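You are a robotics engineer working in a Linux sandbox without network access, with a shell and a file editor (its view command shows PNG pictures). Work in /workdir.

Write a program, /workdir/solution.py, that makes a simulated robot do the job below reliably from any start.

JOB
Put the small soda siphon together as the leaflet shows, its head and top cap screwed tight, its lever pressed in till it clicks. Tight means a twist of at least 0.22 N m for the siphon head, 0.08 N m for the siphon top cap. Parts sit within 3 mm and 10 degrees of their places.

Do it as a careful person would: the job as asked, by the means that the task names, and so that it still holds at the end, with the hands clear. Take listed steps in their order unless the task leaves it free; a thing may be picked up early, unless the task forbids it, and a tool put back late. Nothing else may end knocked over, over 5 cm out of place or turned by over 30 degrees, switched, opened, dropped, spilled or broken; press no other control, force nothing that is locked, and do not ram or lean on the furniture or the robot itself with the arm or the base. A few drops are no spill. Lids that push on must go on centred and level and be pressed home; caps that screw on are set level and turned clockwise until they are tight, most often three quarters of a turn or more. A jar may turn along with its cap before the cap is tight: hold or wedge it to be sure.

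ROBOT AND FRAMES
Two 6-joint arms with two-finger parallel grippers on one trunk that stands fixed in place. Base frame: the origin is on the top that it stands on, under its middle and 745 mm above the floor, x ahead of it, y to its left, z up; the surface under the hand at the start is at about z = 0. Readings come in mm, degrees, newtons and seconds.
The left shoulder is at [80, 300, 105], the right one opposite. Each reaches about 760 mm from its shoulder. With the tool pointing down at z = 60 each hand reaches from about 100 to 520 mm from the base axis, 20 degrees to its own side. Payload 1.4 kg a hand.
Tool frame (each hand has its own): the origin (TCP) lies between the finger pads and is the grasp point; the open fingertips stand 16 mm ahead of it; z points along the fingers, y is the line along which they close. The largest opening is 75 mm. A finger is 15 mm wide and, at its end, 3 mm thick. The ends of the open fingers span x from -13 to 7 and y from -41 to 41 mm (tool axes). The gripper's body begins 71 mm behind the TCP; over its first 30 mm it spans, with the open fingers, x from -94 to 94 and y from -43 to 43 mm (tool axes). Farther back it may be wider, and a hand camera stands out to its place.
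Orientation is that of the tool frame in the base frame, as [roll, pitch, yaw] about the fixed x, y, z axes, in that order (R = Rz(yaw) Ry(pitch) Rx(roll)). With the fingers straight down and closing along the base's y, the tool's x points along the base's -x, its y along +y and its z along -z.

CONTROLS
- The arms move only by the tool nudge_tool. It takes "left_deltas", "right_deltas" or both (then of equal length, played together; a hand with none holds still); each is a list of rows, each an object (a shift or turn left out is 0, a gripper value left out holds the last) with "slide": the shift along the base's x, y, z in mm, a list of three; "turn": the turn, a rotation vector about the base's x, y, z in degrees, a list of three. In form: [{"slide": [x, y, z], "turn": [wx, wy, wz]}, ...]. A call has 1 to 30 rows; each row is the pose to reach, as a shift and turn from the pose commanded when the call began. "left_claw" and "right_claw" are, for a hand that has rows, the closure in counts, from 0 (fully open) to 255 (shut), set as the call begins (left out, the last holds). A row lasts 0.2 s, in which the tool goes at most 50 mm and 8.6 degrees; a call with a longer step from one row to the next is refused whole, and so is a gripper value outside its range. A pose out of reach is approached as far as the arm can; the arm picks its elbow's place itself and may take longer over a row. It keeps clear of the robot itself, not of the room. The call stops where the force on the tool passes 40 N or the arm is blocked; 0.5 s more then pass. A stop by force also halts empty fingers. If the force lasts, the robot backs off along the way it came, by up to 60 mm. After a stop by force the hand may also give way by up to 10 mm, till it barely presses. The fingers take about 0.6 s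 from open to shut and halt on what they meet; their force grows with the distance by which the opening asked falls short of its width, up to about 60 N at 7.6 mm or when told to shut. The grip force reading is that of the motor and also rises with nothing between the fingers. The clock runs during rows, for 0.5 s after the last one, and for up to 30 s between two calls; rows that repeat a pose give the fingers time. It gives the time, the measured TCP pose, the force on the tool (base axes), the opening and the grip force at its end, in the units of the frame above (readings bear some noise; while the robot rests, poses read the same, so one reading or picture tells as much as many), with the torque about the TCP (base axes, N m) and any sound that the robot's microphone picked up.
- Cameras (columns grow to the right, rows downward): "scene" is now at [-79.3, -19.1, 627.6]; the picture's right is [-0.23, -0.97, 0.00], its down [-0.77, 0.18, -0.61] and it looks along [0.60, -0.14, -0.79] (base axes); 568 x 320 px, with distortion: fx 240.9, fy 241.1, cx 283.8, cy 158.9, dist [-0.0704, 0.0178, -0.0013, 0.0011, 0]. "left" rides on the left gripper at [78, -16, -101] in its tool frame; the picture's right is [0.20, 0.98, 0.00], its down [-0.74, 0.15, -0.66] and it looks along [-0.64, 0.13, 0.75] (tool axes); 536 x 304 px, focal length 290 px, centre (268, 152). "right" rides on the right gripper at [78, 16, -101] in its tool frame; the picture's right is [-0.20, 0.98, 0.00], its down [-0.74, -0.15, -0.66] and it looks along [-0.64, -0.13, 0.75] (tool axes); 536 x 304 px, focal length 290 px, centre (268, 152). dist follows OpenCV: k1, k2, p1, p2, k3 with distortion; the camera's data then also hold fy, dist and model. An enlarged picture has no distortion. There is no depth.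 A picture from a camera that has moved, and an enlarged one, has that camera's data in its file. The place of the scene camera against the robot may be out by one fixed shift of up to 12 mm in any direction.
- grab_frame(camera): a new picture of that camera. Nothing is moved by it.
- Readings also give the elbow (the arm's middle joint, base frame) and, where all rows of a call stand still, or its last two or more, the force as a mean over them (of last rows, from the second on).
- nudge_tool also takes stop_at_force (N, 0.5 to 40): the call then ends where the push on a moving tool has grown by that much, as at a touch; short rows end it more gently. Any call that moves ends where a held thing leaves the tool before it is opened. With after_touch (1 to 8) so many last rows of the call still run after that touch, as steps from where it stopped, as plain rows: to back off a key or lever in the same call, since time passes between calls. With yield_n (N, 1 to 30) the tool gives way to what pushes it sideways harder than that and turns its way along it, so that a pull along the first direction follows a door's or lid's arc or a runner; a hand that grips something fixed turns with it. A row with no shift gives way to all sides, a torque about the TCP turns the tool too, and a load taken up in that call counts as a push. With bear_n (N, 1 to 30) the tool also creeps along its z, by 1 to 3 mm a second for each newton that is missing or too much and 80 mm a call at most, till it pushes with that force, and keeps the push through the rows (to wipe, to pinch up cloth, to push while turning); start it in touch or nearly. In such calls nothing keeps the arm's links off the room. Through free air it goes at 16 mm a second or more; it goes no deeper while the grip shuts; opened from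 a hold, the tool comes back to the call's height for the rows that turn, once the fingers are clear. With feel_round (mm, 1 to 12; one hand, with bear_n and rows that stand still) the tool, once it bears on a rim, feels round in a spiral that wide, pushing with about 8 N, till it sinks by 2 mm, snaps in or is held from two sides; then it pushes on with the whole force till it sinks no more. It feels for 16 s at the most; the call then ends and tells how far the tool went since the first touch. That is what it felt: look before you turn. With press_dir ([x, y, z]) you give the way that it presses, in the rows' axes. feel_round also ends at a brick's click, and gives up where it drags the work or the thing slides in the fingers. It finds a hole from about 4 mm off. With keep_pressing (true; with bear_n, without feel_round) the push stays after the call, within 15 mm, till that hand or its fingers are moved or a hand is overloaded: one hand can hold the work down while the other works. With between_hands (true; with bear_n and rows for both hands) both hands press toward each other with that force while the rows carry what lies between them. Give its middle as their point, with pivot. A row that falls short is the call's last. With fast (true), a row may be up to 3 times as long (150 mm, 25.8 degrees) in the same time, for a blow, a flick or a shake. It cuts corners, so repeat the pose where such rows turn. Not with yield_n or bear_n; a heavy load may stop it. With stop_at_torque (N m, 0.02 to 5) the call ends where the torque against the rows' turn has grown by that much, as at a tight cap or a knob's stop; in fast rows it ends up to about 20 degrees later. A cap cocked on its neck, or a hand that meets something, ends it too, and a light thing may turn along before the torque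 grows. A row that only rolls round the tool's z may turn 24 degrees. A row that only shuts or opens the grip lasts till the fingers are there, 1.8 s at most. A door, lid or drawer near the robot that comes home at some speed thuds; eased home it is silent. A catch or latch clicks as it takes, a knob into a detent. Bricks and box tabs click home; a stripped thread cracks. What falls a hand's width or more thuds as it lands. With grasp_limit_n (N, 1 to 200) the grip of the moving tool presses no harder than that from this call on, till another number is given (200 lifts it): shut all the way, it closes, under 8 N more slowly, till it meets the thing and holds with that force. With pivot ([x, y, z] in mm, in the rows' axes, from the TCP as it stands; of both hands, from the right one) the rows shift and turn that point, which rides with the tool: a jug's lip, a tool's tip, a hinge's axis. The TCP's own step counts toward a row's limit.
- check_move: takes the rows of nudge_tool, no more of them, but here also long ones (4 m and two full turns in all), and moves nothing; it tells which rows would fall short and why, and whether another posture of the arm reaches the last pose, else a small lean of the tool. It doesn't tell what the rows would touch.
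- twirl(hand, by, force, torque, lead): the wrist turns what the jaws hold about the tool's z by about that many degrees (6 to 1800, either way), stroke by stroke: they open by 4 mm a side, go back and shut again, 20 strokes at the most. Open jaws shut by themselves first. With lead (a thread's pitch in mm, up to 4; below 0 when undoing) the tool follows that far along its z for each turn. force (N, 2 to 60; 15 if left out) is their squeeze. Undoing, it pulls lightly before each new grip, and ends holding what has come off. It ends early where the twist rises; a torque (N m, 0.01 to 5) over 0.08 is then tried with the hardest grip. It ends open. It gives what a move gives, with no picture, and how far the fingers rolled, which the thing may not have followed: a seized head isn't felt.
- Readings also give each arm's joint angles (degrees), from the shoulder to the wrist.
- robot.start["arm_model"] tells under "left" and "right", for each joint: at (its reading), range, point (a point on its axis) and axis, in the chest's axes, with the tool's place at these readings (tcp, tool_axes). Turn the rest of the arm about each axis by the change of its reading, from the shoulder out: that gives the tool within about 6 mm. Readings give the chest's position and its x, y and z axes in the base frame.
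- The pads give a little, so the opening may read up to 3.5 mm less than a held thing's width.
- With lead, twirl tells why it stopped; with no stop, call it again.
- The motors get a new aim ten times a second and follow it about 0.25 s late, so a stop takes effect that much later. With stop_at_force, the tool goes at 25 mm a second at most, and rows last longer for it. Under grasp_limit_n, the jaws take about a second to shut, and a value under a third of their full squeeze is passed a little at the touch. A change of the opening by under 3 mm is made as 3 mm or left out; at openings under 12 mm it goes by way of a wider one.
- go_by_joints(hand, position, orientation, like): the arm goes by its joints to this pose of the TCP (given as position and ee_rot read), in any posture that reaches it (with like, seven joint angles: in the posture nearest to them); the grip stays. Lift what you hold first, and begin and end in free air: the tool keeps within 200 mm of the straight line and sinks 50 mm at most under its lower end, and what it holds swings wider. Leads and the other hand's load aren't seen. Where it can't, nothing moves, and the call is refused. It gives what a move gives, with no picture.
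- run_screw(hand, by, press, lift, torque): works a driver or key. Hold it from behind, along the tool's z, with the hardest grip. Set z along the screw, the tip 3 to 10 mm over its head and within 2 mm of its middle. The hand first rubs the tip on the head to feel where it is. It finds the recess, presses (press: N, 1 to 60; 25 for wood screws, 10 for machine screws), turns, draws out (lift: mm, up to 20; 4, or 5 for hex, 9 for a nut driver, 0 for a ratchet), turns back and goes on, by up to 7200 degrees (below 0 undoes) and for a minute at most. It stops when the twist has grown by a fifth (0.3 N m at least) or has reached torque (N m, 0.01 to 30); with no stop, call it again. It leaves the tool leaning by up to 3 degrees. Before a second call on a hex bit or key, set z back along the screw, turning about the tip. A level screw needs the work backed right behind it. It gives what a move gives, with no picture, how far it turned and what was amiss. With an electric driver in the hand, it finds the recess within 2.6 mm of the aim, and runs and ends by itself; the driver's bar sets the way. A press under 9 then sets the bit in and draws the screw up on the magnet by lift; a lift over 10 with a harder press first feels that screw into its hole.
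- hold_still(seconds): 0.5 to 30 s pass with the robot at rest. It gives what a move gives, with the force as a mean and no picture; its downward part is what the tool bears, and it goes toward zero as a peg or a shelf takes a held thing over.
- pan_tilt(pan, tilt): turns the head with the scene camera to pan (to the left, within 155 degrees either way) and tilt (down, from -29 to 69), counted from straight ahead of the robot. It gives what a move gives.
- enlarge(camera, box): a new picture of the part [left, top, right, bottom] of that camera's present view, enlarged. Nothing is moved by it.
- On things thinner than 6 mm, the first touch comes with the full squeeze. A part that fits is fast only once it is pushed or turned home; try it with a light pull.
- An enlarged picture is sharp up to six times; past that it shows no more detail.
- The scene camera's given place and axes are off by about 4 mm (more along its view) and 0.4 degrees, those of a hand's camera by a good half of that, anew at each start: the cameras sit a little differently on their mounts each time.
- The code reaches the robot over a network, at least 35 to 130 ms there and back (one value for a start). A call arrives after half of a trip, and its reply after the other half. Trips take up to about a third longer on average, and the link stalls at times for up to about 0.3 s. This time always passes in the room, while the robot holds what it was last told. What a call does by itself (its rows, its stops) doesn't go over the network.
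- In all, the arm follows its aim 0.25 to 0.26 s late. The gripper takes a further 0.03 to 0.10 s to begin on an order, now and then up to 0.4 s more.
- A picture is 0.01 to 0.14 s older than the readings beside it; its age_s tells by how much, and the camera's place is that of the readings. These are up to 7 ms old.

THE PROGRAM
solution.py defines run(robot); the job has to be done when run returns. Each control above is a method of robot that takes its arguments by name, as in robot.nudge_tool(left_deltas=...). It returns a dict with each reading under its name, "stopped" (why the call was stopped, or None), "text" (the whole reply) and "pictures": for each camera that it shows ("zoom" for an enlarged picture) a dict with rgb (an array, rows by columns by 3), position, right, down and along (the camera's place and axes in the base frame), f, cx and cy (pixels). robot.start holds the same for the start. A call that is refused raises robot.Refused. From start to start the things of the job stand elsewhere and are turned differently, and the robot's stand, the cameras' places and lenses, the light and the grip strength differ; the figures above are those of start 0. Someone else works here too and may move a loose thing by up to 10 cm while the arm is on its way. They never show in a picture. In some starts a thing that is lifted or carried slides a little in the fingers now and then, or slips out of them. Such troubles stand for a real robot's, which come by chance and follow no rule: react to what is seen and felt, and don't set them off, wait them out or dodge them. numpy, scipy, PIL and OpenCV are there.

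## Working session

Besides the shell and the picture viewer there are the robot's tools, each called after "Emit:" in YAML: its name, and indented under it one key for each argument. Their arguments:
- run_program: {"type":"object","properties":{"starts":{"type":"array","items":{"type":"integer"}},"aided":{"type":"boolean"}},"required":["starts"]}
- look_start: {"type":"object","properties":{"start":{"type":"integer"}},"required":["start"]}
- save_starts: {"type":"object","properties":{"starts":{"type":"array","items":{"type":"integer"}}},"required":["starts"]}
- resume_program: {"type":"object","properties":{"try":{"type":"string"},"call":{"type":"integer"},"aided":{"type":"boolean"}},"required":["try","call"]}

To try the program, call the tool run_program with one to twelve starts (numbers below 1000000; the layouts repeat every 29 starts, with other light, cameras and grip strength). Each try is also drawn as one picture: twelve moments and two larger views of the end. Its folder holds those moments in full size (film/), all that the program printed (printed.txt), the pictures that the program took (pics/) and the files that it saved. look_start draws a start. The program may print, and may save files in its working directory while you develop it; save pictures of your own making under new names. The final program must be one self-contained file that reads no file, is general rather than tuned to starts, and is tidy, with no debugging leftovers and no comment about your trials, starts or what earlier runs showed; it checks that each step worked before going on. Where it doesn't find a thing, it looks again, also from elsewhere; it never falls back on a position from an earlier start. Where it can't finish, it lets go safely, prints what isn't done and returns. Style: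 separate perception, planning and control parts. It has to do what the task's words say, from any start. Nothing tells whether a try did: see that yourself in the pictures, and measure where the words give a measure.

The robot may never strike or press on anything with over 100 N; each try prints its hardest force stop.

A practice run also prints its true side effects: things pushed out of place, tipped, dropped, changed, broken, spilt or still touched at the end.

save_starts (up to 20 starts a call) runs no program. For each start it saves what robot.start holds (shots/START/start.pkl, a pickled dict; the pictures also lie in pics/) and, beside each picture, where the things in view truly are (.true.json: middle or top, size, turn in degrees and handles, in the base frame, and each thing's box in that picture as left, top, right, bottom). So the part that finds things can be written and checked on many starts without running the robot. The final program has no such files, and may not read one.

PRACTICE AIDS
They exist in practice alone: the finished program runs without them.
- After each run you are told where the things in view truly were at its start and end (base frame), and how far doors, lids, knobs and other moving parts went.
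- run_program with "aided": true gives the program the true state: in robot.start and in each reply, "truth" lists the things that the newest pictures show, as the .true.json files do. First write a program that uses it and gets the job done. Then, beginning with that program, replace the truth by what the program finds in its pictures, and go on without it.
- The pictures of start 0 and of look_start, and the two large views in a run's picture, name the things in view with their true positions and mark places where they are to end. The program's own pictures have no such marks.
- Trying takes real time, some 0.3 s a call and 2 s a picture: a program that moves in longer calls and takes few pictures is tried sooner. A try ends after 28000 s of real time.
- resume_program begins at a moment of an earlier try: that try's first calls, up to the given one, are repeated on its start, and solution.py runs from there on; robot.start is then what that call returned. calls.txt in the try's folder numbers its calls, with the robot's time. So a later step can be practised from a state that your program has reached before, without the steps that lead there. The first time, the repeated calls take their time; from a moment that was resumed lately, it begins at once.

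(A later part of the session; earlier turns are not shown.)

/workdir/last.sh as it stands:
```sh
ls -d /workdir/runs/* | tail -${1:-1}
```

```bash
cd /workdir; cut -c1-190 $(sh last.sh)/out.txt | head -130
```

```text
===== STEP 0 look at the table: call 0 clock 0.0 real 0 cpu 0
  # 1 mount 0.83 n848 [ 2.62 -0.43 -0.48] axis [0.14 0.1 ]
  # 2 mount 0.87 n848 [0.96 4.38 2.76] axis [0.21 0.1 ]
  # 3 examine bottle c0.96 0.75 n149 [323.13  61.16  -0.06] axis [ 0.88 -0.02]
  # 4 examine stand c0.97 0.50 n206 [489.43 -11.36   0.13] axis [-0.63  1.19]
  # 5 examine tube c0.95 0.77 n143 [488.13 -10.82  12.03] axis [ 0.3  -0.28]
  # 6 examine head c0.97 0.71 n204 [ 397.06 -169.18   26.42] axis [-43.25  34.89]
  # 7 examine cap c1.00 0.93 n86 [217.15  -9.94   0.03] axis [-0.07 -0.02]
  # 8 examine lever c1.00 0.75 n112 [ 177.25 -124.11   -0.1 ] axis [-0.17  0.18]
  # 9 examine seal c1.00 0.87 n78 [255.77 221.6   -0.03] axis [ 0.   -0.16]
  # 10 examine plunger c1.00 0.84 n64 [350.86 -53.97  -0.01] axis [-0.46 -0.06]
  # 11 examine spring c1.00 0.59 n94 [ 427.93 -225.66   -0.01] axis [-0.1  -0.14]
  # 12 sight bottle 0.76 n79 [319.79  69.89 -14.13] axis [ 3.47 -1.78]
  # 13 sight stand 0.53 n246 [494.99  -5.03  -0.7 ] axis [-0.44 -0.55]
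  # 14 sight plunger 0.73 n118 [353.86 -65.74  -5.89] axis [1.01 0.16]
  # 15 sight bottle 0.81 n115 [338.31  71.83   6.43] axis [-1.11 -0.55]
  # 16 sight stand 0.41 n296 [488.62 -11.07   1.1 ] axis [-0.58 -0.63]
  # 17 sight cap 0.86 n162 [221.46  -9.97  -2.82] axis [ 0.46 -0.94]
  # 18 sight seal 0.14 n175 [246.4  211.18 -24.14] axis [-1.81 -1.53]
===== STEP 1 stand the bottle between the arms: call 32 clock 42.4 real 20 cpu 5
site [331.63  57.75  -0.  ] [331.63  57.75  -0.  ]
===== STEP 2 put the seal in place: call 33 clock 44.2 real 22 cpu 6
approach seal right 56 merit 45 lean 32 [68.36 46.   65.11 33.97 -4.52 -5.49]
  # 19 sight seal 0.90 n180 [258.65 221.55   2.14] axis [ 0.22 -1.11]
  # 20 sight seal 0.91 n250 [260.03 220.88   0.31] axis [ 0.08 -0.41]
at grasp t57.5 right p [257.78 215.81  20.99] lag [-0.75  0.63 -1.61] E [0.24 0.01 0.38 0.05] F [ 0.3 -0.2 -0.1] M [-0.07 -0.04  0.01] w 50.0 0.1 None {}
lifted t60.8 right p [257.23 214.62  40.37] lag [-0.18 -0.42 -4.89] E [-0.22 -0.89  1.22 -0.01] F [-1.5 -4.4 -1.7] M [ 0.05  0.   -0.02] w 24.1 1.0 None {}
  # 21 inspect seal 0.62 n248 [258.27 215.91  23.19] axis [0.48 0.62]
   in hand change [-0.48  0.41 -0.09] [ 2.2   0.34 -4.85]
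  gone []
  # 22 inspect seal 0.57 n250 [330.51  56.41 200.28] axis [1.13 0.66]
   in hand change [-0.34  1.31  0.05] [ 1.55  0.17 -2.41]
  # 23 sight bottle 0.71 n120 [331.04  56.94  -2.2 ] axis [0.7  0.84]
  # 24 sight bottle 0.75 n91 [327.66  54.83   0.66] axis [0.84 0.74]
  # 25 siphon right 0.54 n209 [331.52  58.83  -0.35] axis [0.   0.02]
  # 26 siphon left 0.57 n223 [331.02  56.42  -0.08] axis [0.03 0.14]
  # 27 compare 0.60 n387 [333.51  62.07 190.4 ] axis [-0.89 -1.62]
  # 28 compare 0.60 n387 [333.51  62.07 190.4 ] axis [-0.89 -1.62]
   compare [ 3.5   4.39 -1.95] [ 1.53 -1.16  1.42] [0.48, 0.77]
  foot [  3.55   4.43 190.4 ] bias [ 2.29  3.92 -2.29]
  # 29 siphon right 0.56 n213 [331.18  59.01  -0.87] axis [0.03 0.09]
  # 30 siphon left 0.57 n226 [330.83  56.42   0.  ] axis [0.08 0.17]
  # 31 compare 0.60 n385 [331.63  58.54 190.42] axis [ 0.05 -0.1 ]
  # 32 compare 0.60 n385 [331.63  58.54 190.42] axis [ 0.05 -0.1 ]
   compare [1.16 0.05 0.67] [ 0.07  0.1  -0.86] [0.52, 0.73]
  foot [  1.67   0.9  190.42] bias [ 2.14  3.53 -1.88]
  # 33 siphon right 0.56 n212 [330.1   58.9   -0.67] axis [0.39 0.11]
  # 34 siphon left 0.56 n229 [330.1   57.89   0.16] axis [ 0.13 -0.07]
  # 35 compare 0.51 n386 [331.22  58.41 188.09] axis [0.67 1.04]
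  # 36 compare 0.51 n386 [331.22  58.41 188.09] axis [0.67 1.04]
   compare [ 1.61  0.92 -0.27] [-1.1   0.74  1.77] [0.46, 0.58]
  foot [  1.25   0.77 188.09] bias [ 2.22  4.05 -2.44]
  # 37 siphon right 0.53 n212 [330.76  59.16  -0.53] axis [ 0.14 -0.07]
  # 38 siphon left 0.56 n227 [330.85  56.43  -0.34] axis [0.05 0.18]
  # 39 compare 0.60 n391 [331.54  58.32 190.15] axis [0.54 0.35]
  # 40 compare 0.60 n391 [331.54  58.32 190.15] axis [0.54 0.35]
   compare [ 1.27 -0.08  1.05] [-0.67  0.77  1.55] [0.48, 0.78]
  foot [  1.57   0.67 190.15] bias [ 2.32  3.51 -1.95]
  hover foot [ -0.1   -0.02 190.55]
descend 181.5 foot [ -0.2   -0.06 182.08] t95.7 right p [328.66  55.38 200.92] lag [-1.09  1.13  1.88] E [ 0.38  0.31 -0.41 -0.01] F [1.9 2.5 4.6] M [-0.07  0.04 -0.03] w 24.1 0.9 None {}
  # 41 siphon right 0.67 n183 [329.92  58.47  -0.54] axis [0.56 0.21]
  # 42 seated seal 0.88 n213 [329.79  57.19 179.15] axis [-0.08  0.08]
seated seal (array([-0.17, -0.45,  0.15]), array([-0.08,  0.08]))
===== STEP 3 put the tube in place: call 96 clock 100.7 real 56 cpu 13
approach tube right 36 merit 46 lean 60 [34.63 10.93 94.93 11.07  3.67  3.44]
  # 43 sight tube 0.55 n92 [496.3  -12.65  12.06] axis [-0.56 -0.77]
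  # 44 sight tube 0.53 n124 [487.21 -18.3   11.79] axis [2.25 0.34]
at grasp t108.1 right p [487.64 -21.1  192.26] lag [-0.08 -1.26  0.59] E [-0.01  0.11 -0.28 -0.04] F [-8.2 -4.4 -5.9] M [-0.01 -0.15 -0.01] w 34.2 0.1 None {}
lifted t113.4 right p [488.31 -20.67 253.65] lag [-0.4   0.01 -0.12] E [ 0.15  0.11 -0.02  0.  ] F [-3.2 -1.7 -2.4] M [ 0.02 -0.02 -0.02] w 10.4 24.4 None {}
  # 45 inspect tube 0.65 n134 [483.84 -20.46  72.61] axis [3.72 1.17]
   in hand change [ 0.    1.6  -0.01] [1.58 0.06 0.47]
  gone []
  # 46 inspect tube 0.83 n134 [340.15  64.86 201.97] axis [-1.54 -2.45]
   in hand change [ 0.07 -3.16 -0.13] [-2.6  -0.51  3.94]
  # 47 sight bottle 0.76 n132 [331.53  59.99  -1.18] axis [-0.12 -0.26]
  # 48 siphon left 0.62 n334 [330.43  60.67  -0.2 ] axis [-0.03 -0.16]
  # 49 siphon scene 0.79 n206 [330.11  59.86  -0.2 ] axis [ 0.46 -0.48]
  # 50 compare 0.75 n142 [329.54  64.59 198.58] axis [-0.22 -0.44]
  # 51 compare 0.75 n142 [329.54  64.59 198.58] axis [-0.22 -0.44]
   compare [-1.08  3.65  1.09] [ 0.62 -0.13  0.02] [0.71, 0.77]
  foot [ -0.87   3.69 198.58] bias [ 0.   -0.02  1.06]
  # 52 siphon left 0.63 n366 [330.41  60.48  -0.23] axis [-0.   -0.14]
  # 53 siphon scene 0.78 n202 [329.85  59.81  -0.52] axis [ 0.55 -0.45]
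  # 54 compare 0.76 n155 [329.31  60.67 191.13] axis [0.16 0.57]
  # 55 compare 0.76 n155 [329.31  60.67 191.13] axis [0.16 0.57]
   compare [ 0.35 -0.06  0.14] [-0.29 -0.07  0.01] [0.78, 0.75]
  foot [ -1.1   -0.23 191.13] bias [ 0.36 -0.08  1.19]
  hover foot [  0.52   0.71 193.66]
descend 185 foot [ -0.47  -0.32 182.76] t131.6 right p [323.29  52.6  363.8 ] lag [ 0.38  0.08 -1.84] E [0.49 0.07 0.53 0.05] F [2.  2.  2.6] M [-0.03  0.06  0.05] w 10.8 24.7 None {}
descend 27 foot [ 1.32  0.67 26.34] t135.7 right p [323.63  53.1  207.3 ] lag [1.22 1.53 0.44] E [ 0.12 -0.14  0.43  0.1 ] F [1.5 2.6 2.2] M [-0.04 -0.01  0.05] w 10.8 25.3 None {}
  # 56 siphon right 0.58 n285 [328.68  55.13   0.9 ] axis [0.14 0.62]
  # 57 seated tube 0.70 n161 [328.99  59.67  25.04] axis [0.33 0.66]
seated tube (array([-1.43, -1.23,  0.04]), array([0.33, 0.66]))
===== STEP 4 put the head in place: call 136 clock 140.6 real 79 cpu 16
approach head right 41 merit 39 lean 96 [  38.08   14.04  112.88   48.68    6.14 -102.51]
  # 58 sight head 0.74 n208 [ 403.98 -170.1    27.32] axis [-43.57  34.06]
  # 59 sight head 0.62 n384 [ 402.51 -168.65   26.2 ] axis [-43.67  34.03]
at grasp t151.4 right p [ 363.21 -138.71   20.7 ] lag [ 0.69  0.21 -0.67] E [-0.37  0.02  0.93  0.04] F [0.4 0.4 0.7] M [0.02 0.03 0.  ] w 43.6 0.1 None {}
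lifted t155.1 right p [ 362.62 -139.86   42.13] lag [-1.05 -0.4  -3.79] E [-0.48  0.27  1.6   0.01] F [ 0.5  0.3 -2.8] M [ 0.03 -0.02  0.  ] w 25.2 41.9 None {}
  # 60 inspect head 0.58 n359 [ 402.85 -169.98   47.44] axis [-42.84  35.11]
   in hand change [-0.92 -0.12  1.72] [0.34 0.17 1.17]
  gone []
  # 61 inspect head 0.63 n342 [331.44  60.64 215.46] axis [0.36 0.45]
   in hand change [-0.75  0.06 -0.23] [-0.09 -0.    0.27]
  # 62 sight bottle 0.00 n0 [330.41  60.9    0.  ] axis [0. 0.]
  # 63 sight bottle 0.69 n190 [332.58  53.74  -1.57] axis [-0.19  0.81]
  # 64 siphon right 0.00 n0 [330.51  60.08   0.  ] axis [-0. -0.]
  # 65 siphon right 0.00 n0 [330.51  60.08   0.  ] axis [-0. -0.]
  # 66 siphon left 0.63 n345 [329.3   57.78  -0.21] axis [0.25 0.16]
  # 67 siphon scene 0.51 n183 [329.04  58.6   -0.26] axis [ 0.66 -0.09]
  # 68 compare 0.60 n220 [333.22  63.07 209.49] axis [-0.11  0.48]
  # 69 compare 0.60 n220 [333.22  63.07 209.49] axis [-0.11  0.48]
   compare [1.41 3.44 0.04] [-0.09 -0.42  0.21] [0.83, 0.26]
  # 70 siphon right 0.00 n0 [330.51  60.08   0.  ] axis [-0. -0.]
  # 71 siphon right 0.00 n0 [330.51  60.08   0.  ] axis [-0. -0.]
  # 72 siphon left 0.65 n330 [329.66  57.84  -0.24] axis [0.13 0.2 ]
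  # 73 siphon scene 0.51 n183 [329.09  58.69  -0.36] axis [ 0.68 -0.13]
  # 74 compare 0.60 n216 [333.24  63.04 209.47] axis [-0.15  0.6 ]
  # 75 compare 0.60 n216 [333.24  63.04 209.47] axis [-0.15  0.6 ]
   compare [1.53 3.5  0.02] [-0.21 -0.46 -0.03] [0.84, 0.28]
Trouble: the head cannot be seen over the siphon
  # 76 inspect head 0.62 n342 [331.71  61.38 210.43] axis [-0.01  0.  ]
   in hand change [-0.01 -0.02 -0.15] [ 0.05 -0.03 -0.02]
  gone []
  gone []
  # 77 inspect head 0.67 n342 [332.38  61.41 217.78] axis [-0.19 -0.23]
   in hand change [ 0.09 -0.08  0.  ] [-0.11 -0.    0.2 ]
  # 78 sight bottle 0.00 n0 [330.51  60.08   0.  ] axis [-0. -0.]
  # 79 sight bottle 0.57 n191 [333.3   58.04   0.68] axis [-0.7  0.5]
  # 80 siphon right 0.00 n0 [330.78  59.38   0.  ] axis [-0.  0.]
```

```bash
cd /workdir && wc -l src/*.py && cat src/p_job.py
```

```text
   200 src/a_geom.py
   191 src/b_shapes.py
   133 src/c_parts.py
   252 src/d_vision.py
   113 src/e_calib.py
   149 src/f_scene.py
   196 src/f_sight.py
   133 src/f_survey.py
   180 src/g_collide.py
   272 src/h_plan.py
   226 src/k_hand.py
   193 src/m_moves.py
   209 src/n_siphon.py
   215 src/p_job.py
    74 src/x_dev.py
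  2736 total


# =====================================================================================
# The job
# =====================================================================================

class Job:
    """The steps of the leaflet. Each starts from what is known of the table, so that it can be tried again."""

    TRIES = 6

    def __init__(self, robot):
        self.mover = Mover(robot)
        self.link, self.world, self.hands = self.mover.link, self.mover.world, self.mover.hands
        self.eyes, self.planner, self.survey = self.mover.eyes, self.mover.planner, Survey(self.mover.eyes)
        self.steps = [('look at the table', self.prepare), ('stand the bottle between the arms', self.site_bottle)]
        for name in ORDER:
            self.steps.append((f'put the {name} in place', functools.partial(self.fit, self.world.things[name])))
            if PARTS[name].pitch:
                self.steps.append((f'screw the {name} tight', functools.partial(self.screw, PARTS[name])))
        self.steps.append(('take the hands clear', self.clear))

    def run(self):
        while self.steps:
            title, step = self.steps[0]
            checkpoint(self, title)
            if not self.persist(step):
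                with contextlib.suppress(Trouble):
                    self.clear()
                print('Not done: ' + '; '.join(title for title, _ in self.steps))
                return
            self.steps.pop(0)
        print('The siphon is put together.')

    def persist(self, step):
        for attempt in range(self.TRIES):
            try:
                if attempt:
                    self.recover()
                step()
                return True
            except Trouble as trouble:
                print(f'Trouble: {trouble}')
        return False

    # ---- finding things

    def missing(self):
        held = [hand.load for hand in self.hands.values()]
        return [thing for thing in self.world.things.values() if thing.T is None and thing.name not in self.world.fitted and thing not in held]

    def prepare(self):
        self.world.ground.learn(self.eyes.camera('scene'))
        for hand in self.hands.values():
            self.mover.rise(hand)
            if not self.eyes.measure_mount(hand):
                self.eyes.measure_mount(hand)
        for hand in self.hands.values():
            hand.travel([hand.joints, FOLDED])
        self.link.call('pan_tilt', pan=0, tilt=55)
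        self.survey.find('scene', self.missing(), closely=True)
        for hand in self.hands.values():
            self.take_bearings(hand)
            self.mover.rest(hand)
        self.hunt(self.missing())

    def take_bearings(self, hand):
        """Learn where a hand truly is, by looking at standing things from two sides and from a safe distance."""
        marks = [thing for thing in self.world.loose() if thing.standing and thing.name not in ('tube', 'spring')]
        blind, looks = None, 0
        for thing in marks[:3] * 2:
            point = apply(thing.T, thing.shape.middle)
            for lookout in self.planner.lookouts(hand, point, (10, 25, 40), (270, 330), 25 if looks else 45, blind=blind)[:1]:
                self.mover.go(hand, lookout.plan)
                if self.eyes.sight(hand, thing):
                    blind, looks = heading(point - self.eyes.camera(hand.side).eye), looks + 1
                    near = sorted(marks, key=lambda mark: norm(mark.centre - hand.pose[:3, 3]))
                    list(itertools.islice((mark for mark in near if mark is not thing and self.eyes.glance(hand, mark)), 2))
            if looks == 2:
                return
        raise Trouble(f'the {hand.side} hand cannot take its bearings')

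    def hunt(self, things):
        """Search for things from more and more places. Gives those that are still missing."""
        for camera in ('scene',) + SIDES:
            things = things and self.survey.find(camera, things)
        if things:
            for hand in self.hands.values():
                self.mover.rest(hand)
            things = self.survey.find('scene', things, closely=True)
        for point in self.survey.hiding_places() if things else ():
            lookouts = [option for hand in self.hands.values() if hand.load is None
                        for option in self.planner.lookouts(hand, point, (-15, 0, 15, 30), (300, 370), 30)]
            for _, hand, joints in best_first(lookouts)[:1] if things else ():
                hand.open()
                self.mover.go(hand, joints)
                things = self.survey.find(hand.side, things)
        return things

    def check_table(self):
        """Find again whatever has gone from its place."""
        gone = self.survey.vanished() + [thing for thing in self.world.loose() if thing.suspect]
        print('  gone', [thing.name for thing in gone])
        for thing in gone:
            thing.lose()
        self.hunt([thing for thing in self.missing() if thing in gone])

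    def recover(self):
        for hand in self.hands.values():
            hand.relax(keep_weight=True)
            if hand.load is not None:
                with contextlib.suppress(Trouble):
                    self.mover.check_load(hand)
        self.check_table()

    def need(self, *things):
        for thing in self.hunt([thing for thing in self.missing() if thing in things]):
            raise Trouble(f'the {thing.name} cannot be found')

    def holder_of(self, thing):
        return next((hand for hand in self.hands.values() if hand.load is thing), None)

    # ---- the steps

    def site_bottle(self):
        bottle = self.world.bottle
        self.set_down_loads()
        self.need(bottle)
        site = self.planner.best_site()
        print('site', site, self.planner.site)
        if norm(site - self.planner.site) > 1:
            self.mover.carry_bottle(site)

    def set_down_loads(self):
        pass

    def fit(self, thing):
        self.need(self.world.bottle, thing)
        hand = self.holder_of(thing) or self.fetch(thing)
        self.check_table()
        self.need(self.world.bottle)
        matings = self.planner.matings(hand, thing.part, thing.in_hand, self.spins(thing))
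        if not matings:
            self.set_down_loads()
            raise Trouble(f'the {thing.name} cannot be fitted as it is held')
        mating = Mating(self.mover, hand, matings[0].plan)
        mating.present()
        mating.insert()
        if thing.name == 'lever' and not mating.press_home():
            print('no click')
        expected = mating.let_go()
        T = self.eyes.seated(thing, (hand.side, other(hand.side), 'scene'), expected)
        print('seated', thing.name, None if T is None else (T[:3, 3] - expected[:3, 3], np.degrees(T[:2, 2])))
        self.world.fit(thing, expected if T is None or not thing.part.pitch else T)

    def spins(self, thing):
        return [slot_heading(self.world)] if thing.name == 'lever' else None

    def fetch(self, thing):
        """Pick a part up, after whatever it takes to make that possible. Gives the hand."""
        def merit(spins):
            return max([option.merit for option in self.planner.picks(thing, spins)], default=-99)

        if merit(None) < 20 and self.planner.resettings(thing):
            self.mover.reset(thing)
        if thing.name == 'lever':
            slot, turns = slot_heading(self.world), np.arange(0, 360, 10)
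            merits = np.array([merit([slot - turn]) for turn in turns])
            steady = ndimage.minimum_filter1d(merits, 3, mode='wrap') - turns / 60
            print('lever merits', merits.round())
            if merits[0] < steady.max() - 4:
                self.turn_siphon(turns[np.argmax(steady)])
        return self.mover.pick(thing, lambda: self.planner.picks(thing, self.spins(thing)))[0]

    def turn_siphon(self, angle):
        """Turn the whole siphon clockwise by its tight head."""
        head = PARTS['head']
        yaws, hand = max(((self.planner.sweeps(hand, head)[0], hand) for hand in self.hands.values()), key=lambda way: len(way[0]))
        if len(yaws) < 6:
            raise Trouble('no hand can turn the siphon')
        spare = max(0, len(yaws) - 23) // 2
        goal = slot_heading(self.world) - angle
        with Turning(self.mover, hand, head, yaws[spare], yaws[-1 - spare]) as turning:
            for _ in range(10):
                turning.wind_back()
                if not turning.look():
                    raise Trouble('the head cannot be seen')
                left = (slot_heading(self.world) - goal + 20) % 360 - 20
                if left < 5:
                    return
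                turning.stroke(min(left, turning.first - turning.last))

    def screw(self, part):
        self.need(self.world.bottle)
        ways = self.planner.screwings(part)
        if not ways:
            raise Trouble(f'there is no way to screw the {part.name} on')
        _, hand, (hold, first, last) = ways[0]
        holder, firm = self.mover.partner(hand), 0
        with self.mover.holding(holder, hold), Turning(self.mover, hand, part, first, last) as turning:
            for count in range(30):
                turning.wind_back()
                if (firm or count % 4 == 0) and turning.look() and firm >= 2 and turning.height < part.seat + 1.2:
                    return
                firm = firm + 1 if turning.stroke(holder=holder) > 0.2 else 0
        raise Trouble(f'the {part.name} does not get tight')

    def clear(self):
        self.set_down_loads()
        for hand in self.hands.values():
            self.mover.rest(hand)


def run(robot):
    Job(robot).run()
```

```bash
cd /workdir && cat src/n_siphon.py src/c_parts.py
```

```text
# =====================================================================================
# Control: putting a part into the siphon, and screwing it down
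# =====================================================================================

class Mating:
    """A held part on its way into the siphon. Heights are those of its foot; the bias is how far it hangs from where it is reckoned."""

    def __init__(self, mover, hand, spin):
        self.mover, self.eyes, self.bottle = mover, mover.eyes, mover.world.bottle
        self.hand, self.watcher, self.thing, self.part = hand, mover.partner(hand), hand.load, hand.load.part
        self.spin = spin - heading(self.bottle.T[:3, 0])
        self.top = self.part.gates[0] + 14
        self.bias, self.offset, self.height, self.lag = np.zeros(3), np.zeros(3), self.top, np.zeros(6)

    def pose_at(self, height):
        return self.bottle.T @ pose(height * EZ, rot_z(self.spin))

    def tool(self, height):
        return shifted(self.pose_at(height), self.offset - self.bias) @ inv(self.thing.in_hand)

    @property
    def held(self):
        return shifted(self.hand.pose @ self.thing.in_hand, self.bias)

    @property
    def foot(self):
        return self.held[:3, 3] - self.bottle.T[:3, 3]

    def present(self):
        """Bring the part over the siphon, and the other hand's camera to where it sees both from the side."""
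        mover, hand, tall = self.mover, self.hand, self.part.name == 'tube'
        mover.go(hand, hand.joints_for(self.tool(self.top)))
        mover.check_load(hand)
        seen = not tall and self.eyes.sight(hand, self.bottle)
        busy = hand.arm_balls(np.array([hand.joints_for(self.tool(z)) for z in np.linspace(self.top, self.part.release, 4)]))
        point = self.pose_at(self.part.gates[0] + 3)[:3, 3]
        blind = heading(point - self.eyes.camera('scene' if tall else hand.side).eye)
        for lookout in mover.planner.lookouts(self.watcher, point, (30, 45, 60), (185, 215), 10, busy, blind)[:1]:
            self.watcher.open()
            mover.go(self.watcher, lookout.plan)
            seen |= self.eyes.sight(self.watcher, self.bottle)
        if not seen:
            self.bottle.suspect = True
            raise Trouble('the bottle is not where it was')

    def hover(self, height, across=0.3):
        hand = self.hand
        hand.reach(self.tool(height), self.thing.in_hand[:3, 3], across=across, rise=0.8)
        self.height, self.lag = height, hand.aim - hand.joints - hand.lead(hand.joints)

    def measure(self, gate, reach):
        """See with two cameras how the part truly hangs over a gate. Tells whether that worked."""
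        own, watcher = self.hand.side, self.watcher.side
        for cameras in [(watcher, 'scene')] if self.part.name == 'tube' else [(own, watcher), (own, 'scene'), (watcher, 'scene')]:
            T = self.eyes.compare(self.thing, cameras, self.held, gate, reach)
            if T is not None:
                break
        else:
            return False
        held = self.hand.pose @ self.thing.in_hand
        if self.part.name == 'tube' and self.height > gate + 5:
            grip = apply(held, self.part.grip)
            held = turned(held, align(held[:3, 3] - grip, T[:3, 3] - grip), grip)
        elif self.part.name != 'tube':
            held = pose(held[:3, 3], align(held[:3, 2], T[:3, 2]) @ held[:3, :3] if self.thing.body.round else T[:3, :3])
        self.thing.in_hand, self.bias = inv(self.hand.pose) @ held, T[:3, 3] - held[:3, 3]
        print('  foot', self.foot, 'bias', self.bias)
        return True

    def sink(self, height, speed=6.0):
        """Straight down or up from a hover, with the joints' lag as it was there."""
        hand = self.hand
        path = [hand.joints_for(self.tool(z)) for z in np.linspace(self.height, height, 2 + int(abs(height - self.height) / 4))]
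        self.height = height
        hand.require(hand.follow([hand.aim] + [q + hand.lead(q) + self.lag for q in path[1:]], speed))

    def descend(self, height):
        """Sink till the foot is at a height, pushing no more than gently. Tells whether it got there."""
        self.sink(height, 6.0 if self.height - height < 40 else 10.0)
        for _ in range(2):
            if self.foot[2] > height + 0.8:
                self.sink(max(self.height - (self.foot[2] - height) - 0.5, height - 4.5))
        state(self.hand, f'descend {height} foot {self.foot}')
        return self.foot[2] < height + 2.0

    def insert(self):
        """Take the part down through its gates, to where it is let go."""
        gates = self.part.gates
        try:
            self.hover(gates[0] + 8, 0.6)
            if not (self.measure(gates[0], 4.0) or self.measure(gates[0], 10.0)):
                raise Trouble(f'the {self.part.name} cannot be seen over the siphon')
            for gate, below in zip(gates, [gate + 3 for gate in gates[1:]] + [self.part.release]):
                self.pass_gate(gate, below)
        except Trouble:
            self.hand.exert(self.part.weight, apply(self.thing.in_hand, self.thing.body.centre))
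            self.height = self.foot[2]
            self.sink(self.top)
            raise

    def pass_gate(self, gate, below):
        for attempt in range(5):
            self.offset = np.zeros(3)
            self.hover(gate + 3, 0.5)
            for _ in range(3):
                measured = self.measure(gate, 3.0)
                if not measured or norm(self.foot[:2]) < 1.2:
                    break
                self.hover(gate + 3, 0.5)
            self.offset = 0.8 * (attempt > 1) * direction(120 * attempt)
            self.hover(gate + 3)
            print('  hover foot', self.foot)
            if self.descend(max(gate - 5, below)) and (below >= gate - 5 or self.descend(below)):
                return
            self.bottle.landmark = None
            self.sink(gate + 4)
        raise Trouble(f'the {self.part.name} does not go in')

    def press_home(self):
        """Push ever harder till there is a click. Tells whether there was one."""
        link = self.mover.link
        link.heard = []
        for force in range(6, 32, 3):
            self.hand.exert(-force, self.part.depth)
            self.sink(self.part.seat)
            state(self.hand, f'press {force} foot {self.foot}')
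            if link.heard:
                break
        self.hand.exert()
        self.sink(self.part.seat)
        return bool(link.heard)

    def let_go(self):
        """Open the hand and draw it back. Gives the pose at which the part should sit now."""
        hand = self.hand
        T = pose(self.mover.planner.site + EZ * (self.part.release if self.part.pitch else self.part.seat), rot_z(heading(self.held[:3, 0])))
        hand.relax()
        hand.open(self.part.opening)
        self.thing.shape, self.bottle.landmark = self.thing.body.shape, None
        hand.line(backed(hand.pose, 35))
        return T


class Turning:
    """A hand that turns a part on the siphon clockwise, in strokes from a first heading to a last one."""

    def __init__(self, mover, hand, part, first, last):
        self.mover, self.world, self.hand, self.part = mover, mover.world, hand, part
        self.first, self.last, self.yaw = first, last, last

    @property
    def height(self):
        return self.world.fitted[self.part.name][2, 3]

    def tool(self, yaw):
        return self.mover.planner.turning_pose(self.part, self.height, yaw)

    def __enter__(self):
        hand = self.hand
        hand.open(self.part.opening)
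        self.mover.go(hand, hand.joints_for(backed(self.tool(self.last), 35)))
        self.mover.confirm(hand, self.world.bottle)
        hand.line(self.tool(self.last))
        return self

    def __exit__(self, *_):
        self.hand.relax()
        self.hand.open(self.part.opening)
        self.hand.line(backed(self.hand.pose, 35))

    def wind_back(self):
        hand = self.hand
        hand.require(hand.sweep([self.tool(yaw) for yaw in np.linspace(self.yaw, self.first, 2 + int((self.first - self.yaw) / 3))]))
        self.yaw = self.first

    def look(self):
        """Measure how far down the part is, and where the siphon stands. Tells whether the part was seen."""
        thing, eyes = self.world.things[self.part.name], self.mover.eyes
        T = eyes.seated(thing, (self.hand.side, 'scene'), self.world.bottle.T @ self.world.fitted[thing.name], any_spin=True)
        if T is not None:
            self.world.fit(thing, T)
            eyes.sight(self.hand, self.world.bottle, 6)
        return T is not None

    def stroke(self, span=None, holder=None):
        """Grip, turn and let go. The fingers slide on a part that is tight. Gives the twist that was felt at the end."""
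        hand, part = self.hand, self.part
        span = self.first - self.last if span is None else span
        hand.reach(self.tool(self.first), part.depth, across=0.8)
        if abs(hand.close(part.squeeze) - part.width + 1) > 4:
            raise Trouble(f'the grip on the {part.name} failed')
        start, slack = hand.pose, holder and holder.torque[2]
        centre, drop = apply(start, part.depth), min(part.pitch / 360, max(0.0, self.height - part.seat) / span) if holder else 0.0
        hand.exert(-1.5, part.depth)
        turns = np.linspace(0, span, 2 + int(span / 2))[1:]
        hand.require(hand.sweep([shifted(turned(start, rot_z(-turn), centre), -EZ * drop * turn) for turn in turns], turn=5.0))
        turn = -rotvec(hand.pose[:3, :3] @ start[:3, :3].T)[2]
        twist = (hand.torque[2] + slack - holder.torque[2]) / 2 if holder else 0.0
        print(f'stroke {part.name} h {self.height:.1f} span {span:.0f} short {span - turn:.1f} twist {twist:.2f} own {hand.torque[2]:.2f} E {hand.effort(twisting=True)[3]:.2f}', *([f'holder {slack:.2f} {holder.torque[2]:.2f}'] if holder else []), f'w {hand.opening}')
        hand.relax()
        hand.open(part.opening)
        self.yaw = self.first - turn
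        self.world.fitted[part.name] = shifted(self.world.fitted[part.name], -EZ * drop * turn)
        if part.name == 'head':
            self.world.bottle.T = self.world.bottle.T @ pose(rotation=rot_z(-turn))
        self.world.bottle.landmark = None
        return twist


# =====================================================================================
# The parts. Each has its origin at its foot and z upward, as it sits in the siphon
# =====================================================================================

def _head():
    body = Lathe([(0, 25, 0), (15.3, 25, 0), (15.3, 1.2, 1), (16.3, 0, 0.6), (20, 0, 1), (20, 30, 1), (13, 33, 0.7),
                  (13, 59, 1), (8.7, 59, 0.8), (8, 58, 0.4), (8, 34, 0), (0, 34, 0)])
    spout = [rod((14, 0, 24.8), (44, 0, 28.6), 4.0), rod((44, 0, 28.6), (55.5, 0, 13.5), 4.0, 1.0)]
    lines = [[(-12.6, -3.3, 46), (-12.6, 3.3, 46)]]
    for y in (-3.3, 3.3):
        lines += [[(-12.6, y, 46), (-12.6, y, 59)], [(-12.6, y, 59), (-8, y, 59)]]
    return Shape([body] + spout, (0, 0, 35), box(-20, -4, -3.3, 3.3, 46, 70), lines)


def _lever():
    ring = Lathe([(3.1, 0, 0), (7, 0, 1), (7, 5, 1), (3.7, 5, 0.5), (3.1, 4.4, 1)])
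    ends = [[(x, -6.7, 0.1), (x, 6.7, 0.1), (x, 6.7, top), (x, -6.7, top)] for x, top in ((20.7, 9.1), (58.8, 13.4))]
    return Shape([ring, box(6, 21, -2.45, 2.45, 0, 5), Block(*ends, 0.6)], (22, 0, 4))


SHAPES = {
    'bottle': Shape([Lathe([(0, 0, 0), (31, 0, 0.3), (33, 3, 0), (33, 121, 0), (28.8, 137, 0), (14.1, 156.6, 0), (14.1, 172, 0),
                            (14.9, 172, 1), (14.9, 183.5, 0.7), (14.3, 185, 0.5), (9.3, 185, 0.4), (9, 160, 0), (0, 160, 0)])],
                    (0, 0, 178)),
    'seal': Shape([Lathe([(4.5, 0, 0), (8.5, 0, 1), (8.5, 6, 0), (14, 6, 1), (14, 11, 1), (5.6, 11, 0.7), (4.5, 10, 1)])], (0, 0, 8)),
    'tube': Shape([Lathe([(0, 0, 0), (2.8, 0, 1), (4, 4, 0), (4, 165, 0), (10.8, 165, 1), (10.8, 168, 1), (6, 168, 0.5), (6, 175, 0.5),
                          (5, 176, 0.5), (0, 176, 0)])], (0, 0, 168)),
    'head': _head(),
    'plunger': Shape([Lathe([(0, 0, 0), (6.8, 0, 1), (6.8, 3, 0), (7, 3, 1), (7, 12.2, 1), (2.55, 12.2, 0.5), (2.55, 37.1, 0.5),
                             (1.7, 38, 0.5), (0, 38, 0)])], (0, 0, 15)),
    'lever': _lever(),
    'spring': Shape([Coil(5.3, 0.75, [(0, 0.75), (0.75, 1.05), (5.2, 13.95), (5.95, 14.25)])], (0, 0, 7.5)),
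    'cap': Shape([Lathe([(0, 0, 0), (17, 0, 1), (17, 23.2, 1), (12, 25.7, 0), (6, 27.4, 0), (0, 28, 0)])], (0, 0, 14)),
    'stand': Shape([Lathe([(0, 0, 0), (40, 0, 1), (40, 10, 0.5), (38, 12, 0.5), (21, 12, 0.5), (21, 50, 1), (5, 50, 0.5)])], (0, 0, 25)),
}


def finger_shape(opening, edges=False):
    """Both fingers in the tool's frame: as a cover for what lies behind them, or with the edges that their camera sees."""
    solids, lines = [], []
    for s in (-1, 1):
        def at(x, out, z):
            return x, s * (opening / 2 + out), z

        def section(back, z, inner, outer):
            return [at(back, inner, z), at(6.3, inner, z), at(6.3, outer, z), at(back, outer, z)]
        if edges:
            outer = [at(5.85, 2.75, 14.3), at(5.85, 7.5, -12.2), at(5.9, 25.1, -54.3), at(5.9, 25.1, -62.2)]
            lines += list(zip(outer, outer[1:]))
            if opening > 40:
                lines += [(at(5.85, -0.4, 14.3), at(-7.7, 0, 14.3)), (at(-7.7, 0, 14.3), at(-42, 1.65, -25.7))]
        else:
            middle = section(-31, -12, 0.5, 8.2)
            solids += [Block(section(-7.7, 15, -0.4, 3.2), middle, 0), Block(middle, section(-75, -62, 2.5, 29), 0)]
    return Shape(solids or [box(0, 1, 0, 1, -200, -199, 0)], (0, 0, -5), lines=lines)


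def _stack(radius, low, high, step=None):
    heights = np.linspace(low, high, max(2, int((high - low) / (step or 0.8 * radius)) + 2))
    return [(0, 0, z, radius) for z in heights]


def _wreath(radius, size, z, count=8):
    return [(*(radius - size) * direction(360 * k / count)[:2], z, size) for k in range(count)]


def _rest(height, tilt=0.0, roll=0.0):
    return pose((0, 0, height), rot_y(tilt) @ rot_z(roll))


class Body:
    """How a thing looks and lies: the balls that cover it, its tint against the table, its area in view and its resting poses."""

    def __init__(self, name, balls, tint, area, rests, centre):
        self.name, self.shape, self.balls = name, SHAPES[name], np.array(balls, float)
        self.tint, self.area, self.rests, self.centre = np.array(tint), area, rests, np.array(centre, float)
        self.round = name not in ('head', 'lever')
        self.radius = float(np.max(np.linalg.norm(self.balls[:, :3] - self.centre, axis=1) + self.balls[:, 3]))


BODIES = {body.name: body for body in [
    Body('bottle', _stack(34, 30, 118, 15) + _wreath(34, 12, 11) + [(0, 0, 140, 22)] + _stack(15.5, 160, 172) + _wreath(15.5, 6, 180, 6),
         tint=(-1.0, 0.14), area=8000, rests=[_rest(0)], centre=(0, 0, 80)),
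    Body('stand', _wreath(40, 7, 6, 16) + _wreath(28, 9, 6) + _wreath(21, 10, 22, 6) + _wreath(21, 10, 42, 6),
         tint=(0.42, 0.07), area=4500, rests=[_rest(0)], centre=(0, 0, 18)),
    Body('tube', _stack(4.5, 4.5, 160, 8) + [(0, 0, 167, 11)],
         tint=(-0.17, 0), area=1500, rests=[_rest(12), _rest(3.8, 87.6)], centre=(0, 0, 100)),
    Body('head', _wreath(20.5, 9, 8) + _wreath(20.5, 9, 23) + _stack(13.5, 36, 47) + _wreath(13.5, 5, 55, 6)
         + [(26, 0, 26.5, 5), (35, 0, 27.5, 5), (44, 0, 28, 5), (49, 0, 22, 5), (55, 0, 15, 5.5)],
         tint=(-0.25, 0), area=2000, centre=(3, 0, 25),
         rests=[_rest(26.5, 103.6, 69), _rest(26.5, 103.6, -69), _rest(20, 89.5, 73), _rest(20, 89.5, -73), _rest(0), _rest(59, 180)]),
    Body('cap', _wreath(17.3, 8, 7.5) + _wreath(17.3, 8, 18) + [(0, 0, 17, 11)],
         tint=(0.8, -0.44), area=1200, rests=[_rest(0), _rest(17, 90), _rest(28, 180)], centre=(0, 0, 14)),
    Body('lever', _wreath(7.2, 3, 2.5, 5) + [(11, 0, 2.5, 3.5), (17, 0, 2.5, 3.5)] + [(x, 0, 6.5, 7.5) for x in (26, 35, 44, 54)],
         tint=(0.8, -0.44), area=750, centre=(31, 0, 6),
         rests=[_rest(0), _rest(6.9, 90, 90), _rest(6.9, 90, -90), _rest(6.7, 173.6, 180)]),
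    Body('seal', _wreath(14, 4, 7.5) + [(0, 0, 5.5, 5.5)],
         tint=(0.77, -0.21), area=550, rests=[_rest(0), _rest(14, 90), _rest(11, 180)], centre=(0, 0, 7)),
    Body('plunger', [(0, 0, 6.5, 7.5)] + _stack(3, 15, 35, 5),
         tint=(0.97, 0.3), area=300, rests=[_rest(0), _rest(7, 90), _rest(9, 100)], centre=(0, 0, 13)),
    Body('spring', _wreath(7, 2.5, 2.5, 6) + _wreath(7, 2.5, 7.5, 6) + _wreath(7, 2.5, 12.5, 6),
         tint=(-0.2, 0), area=170, rests=[_rest(0), _rest(6, 90)], centre=(0, 0, 7.5)),
]}


class Part:
    """How a part is handled. Its grip point meets the tool's point depth. Heights are those of its foot on the standing
    bottle: where it sits in the end, the narrow gates that it passes on the way down, and where it is let go."""

    def __init__(self, name, width, grip, depth, squeeze, leans, seat=0.0, gates=(), release=0.0, **more):
        self.name, self.body = name, BODIES[name]
        self.width, self.grip, self.depth = width, np.array(grip, float), np.array(depth, float)
        self.squeeze, self.leans, self.seat, self.gates, self.release = squeeze, leans, seat, gates, release
        self.opening = more.get('opening', min(75.0, width + 22.0))
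        self.standoff, self.lift = more.get('standoff', 50.0), more.get('lift', 25.0)
        self.weight, self.pitch, self.steepest = more.get('weight', 0.0), more.get('pitch', 0.0), more.get('steepest', 110)


PARTS = {part.name: part for part in [
    Part('bottle', 66, (0, 0, 106), (-1, 0, 5), 50, (60, 68, 76), weight=3.8, standoff=70, lift=20),
    Part('seal', 28, (0, 0, 9.2), (2, 0, 12.5), 15, (26, 32, 38), seat=179, gates=(185,), release=181.5),
    Part('tube', 12, (0, 0, 173.5), (2.5, 0, 10.5), 25, (60, 66, 72), seat=25, gates=(190,), release=27, lift=60),
    Part('head', 26, (0, 0, 49), (-1, 0, 8), 45, (40, 50, 60), seat=172.5, gates=(201, 190), release=181, weight=0.7, pitch=3, opening=44),
    Part('plunger', 5.1, (0, 0, 33.5), (1, 0, 10.5), 20, (36, 41, 47), seat=205, gates=(231.5,), release=209),
    Part('lever', 13.2, (30, 0, 8), (1, 0, 12), 45, (36, 41, 47), seat=218, gates=(243, 231.5), release=222),
    Part('spring', 12, (0, 0, 12), (1.5, 0, 11.5), 12, (36, 41, 47), seat=223, gates=(243,), release=227),
    Part('cap', 34, (0, 0, 18), (-1, 0, 7), 25, (38, 44, 52), seat=224, gates=(243, 231.5), release=228.5, pitch=1.5, opening=50),
]}
SPARE_GRIPS = {'head': [Part('head', 40, (0, 0, 9), (-1, 0, 8), 45, (), weight=0.7, opening=58, steepest=180)]}
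COVERED = {'head': ('seal', 'tube'), 'cap': ('plunger', 'spring')}
ORDER = ('seal', 'tube', 'head', 'plunger', 'lever', 'spring', 'cap')
```

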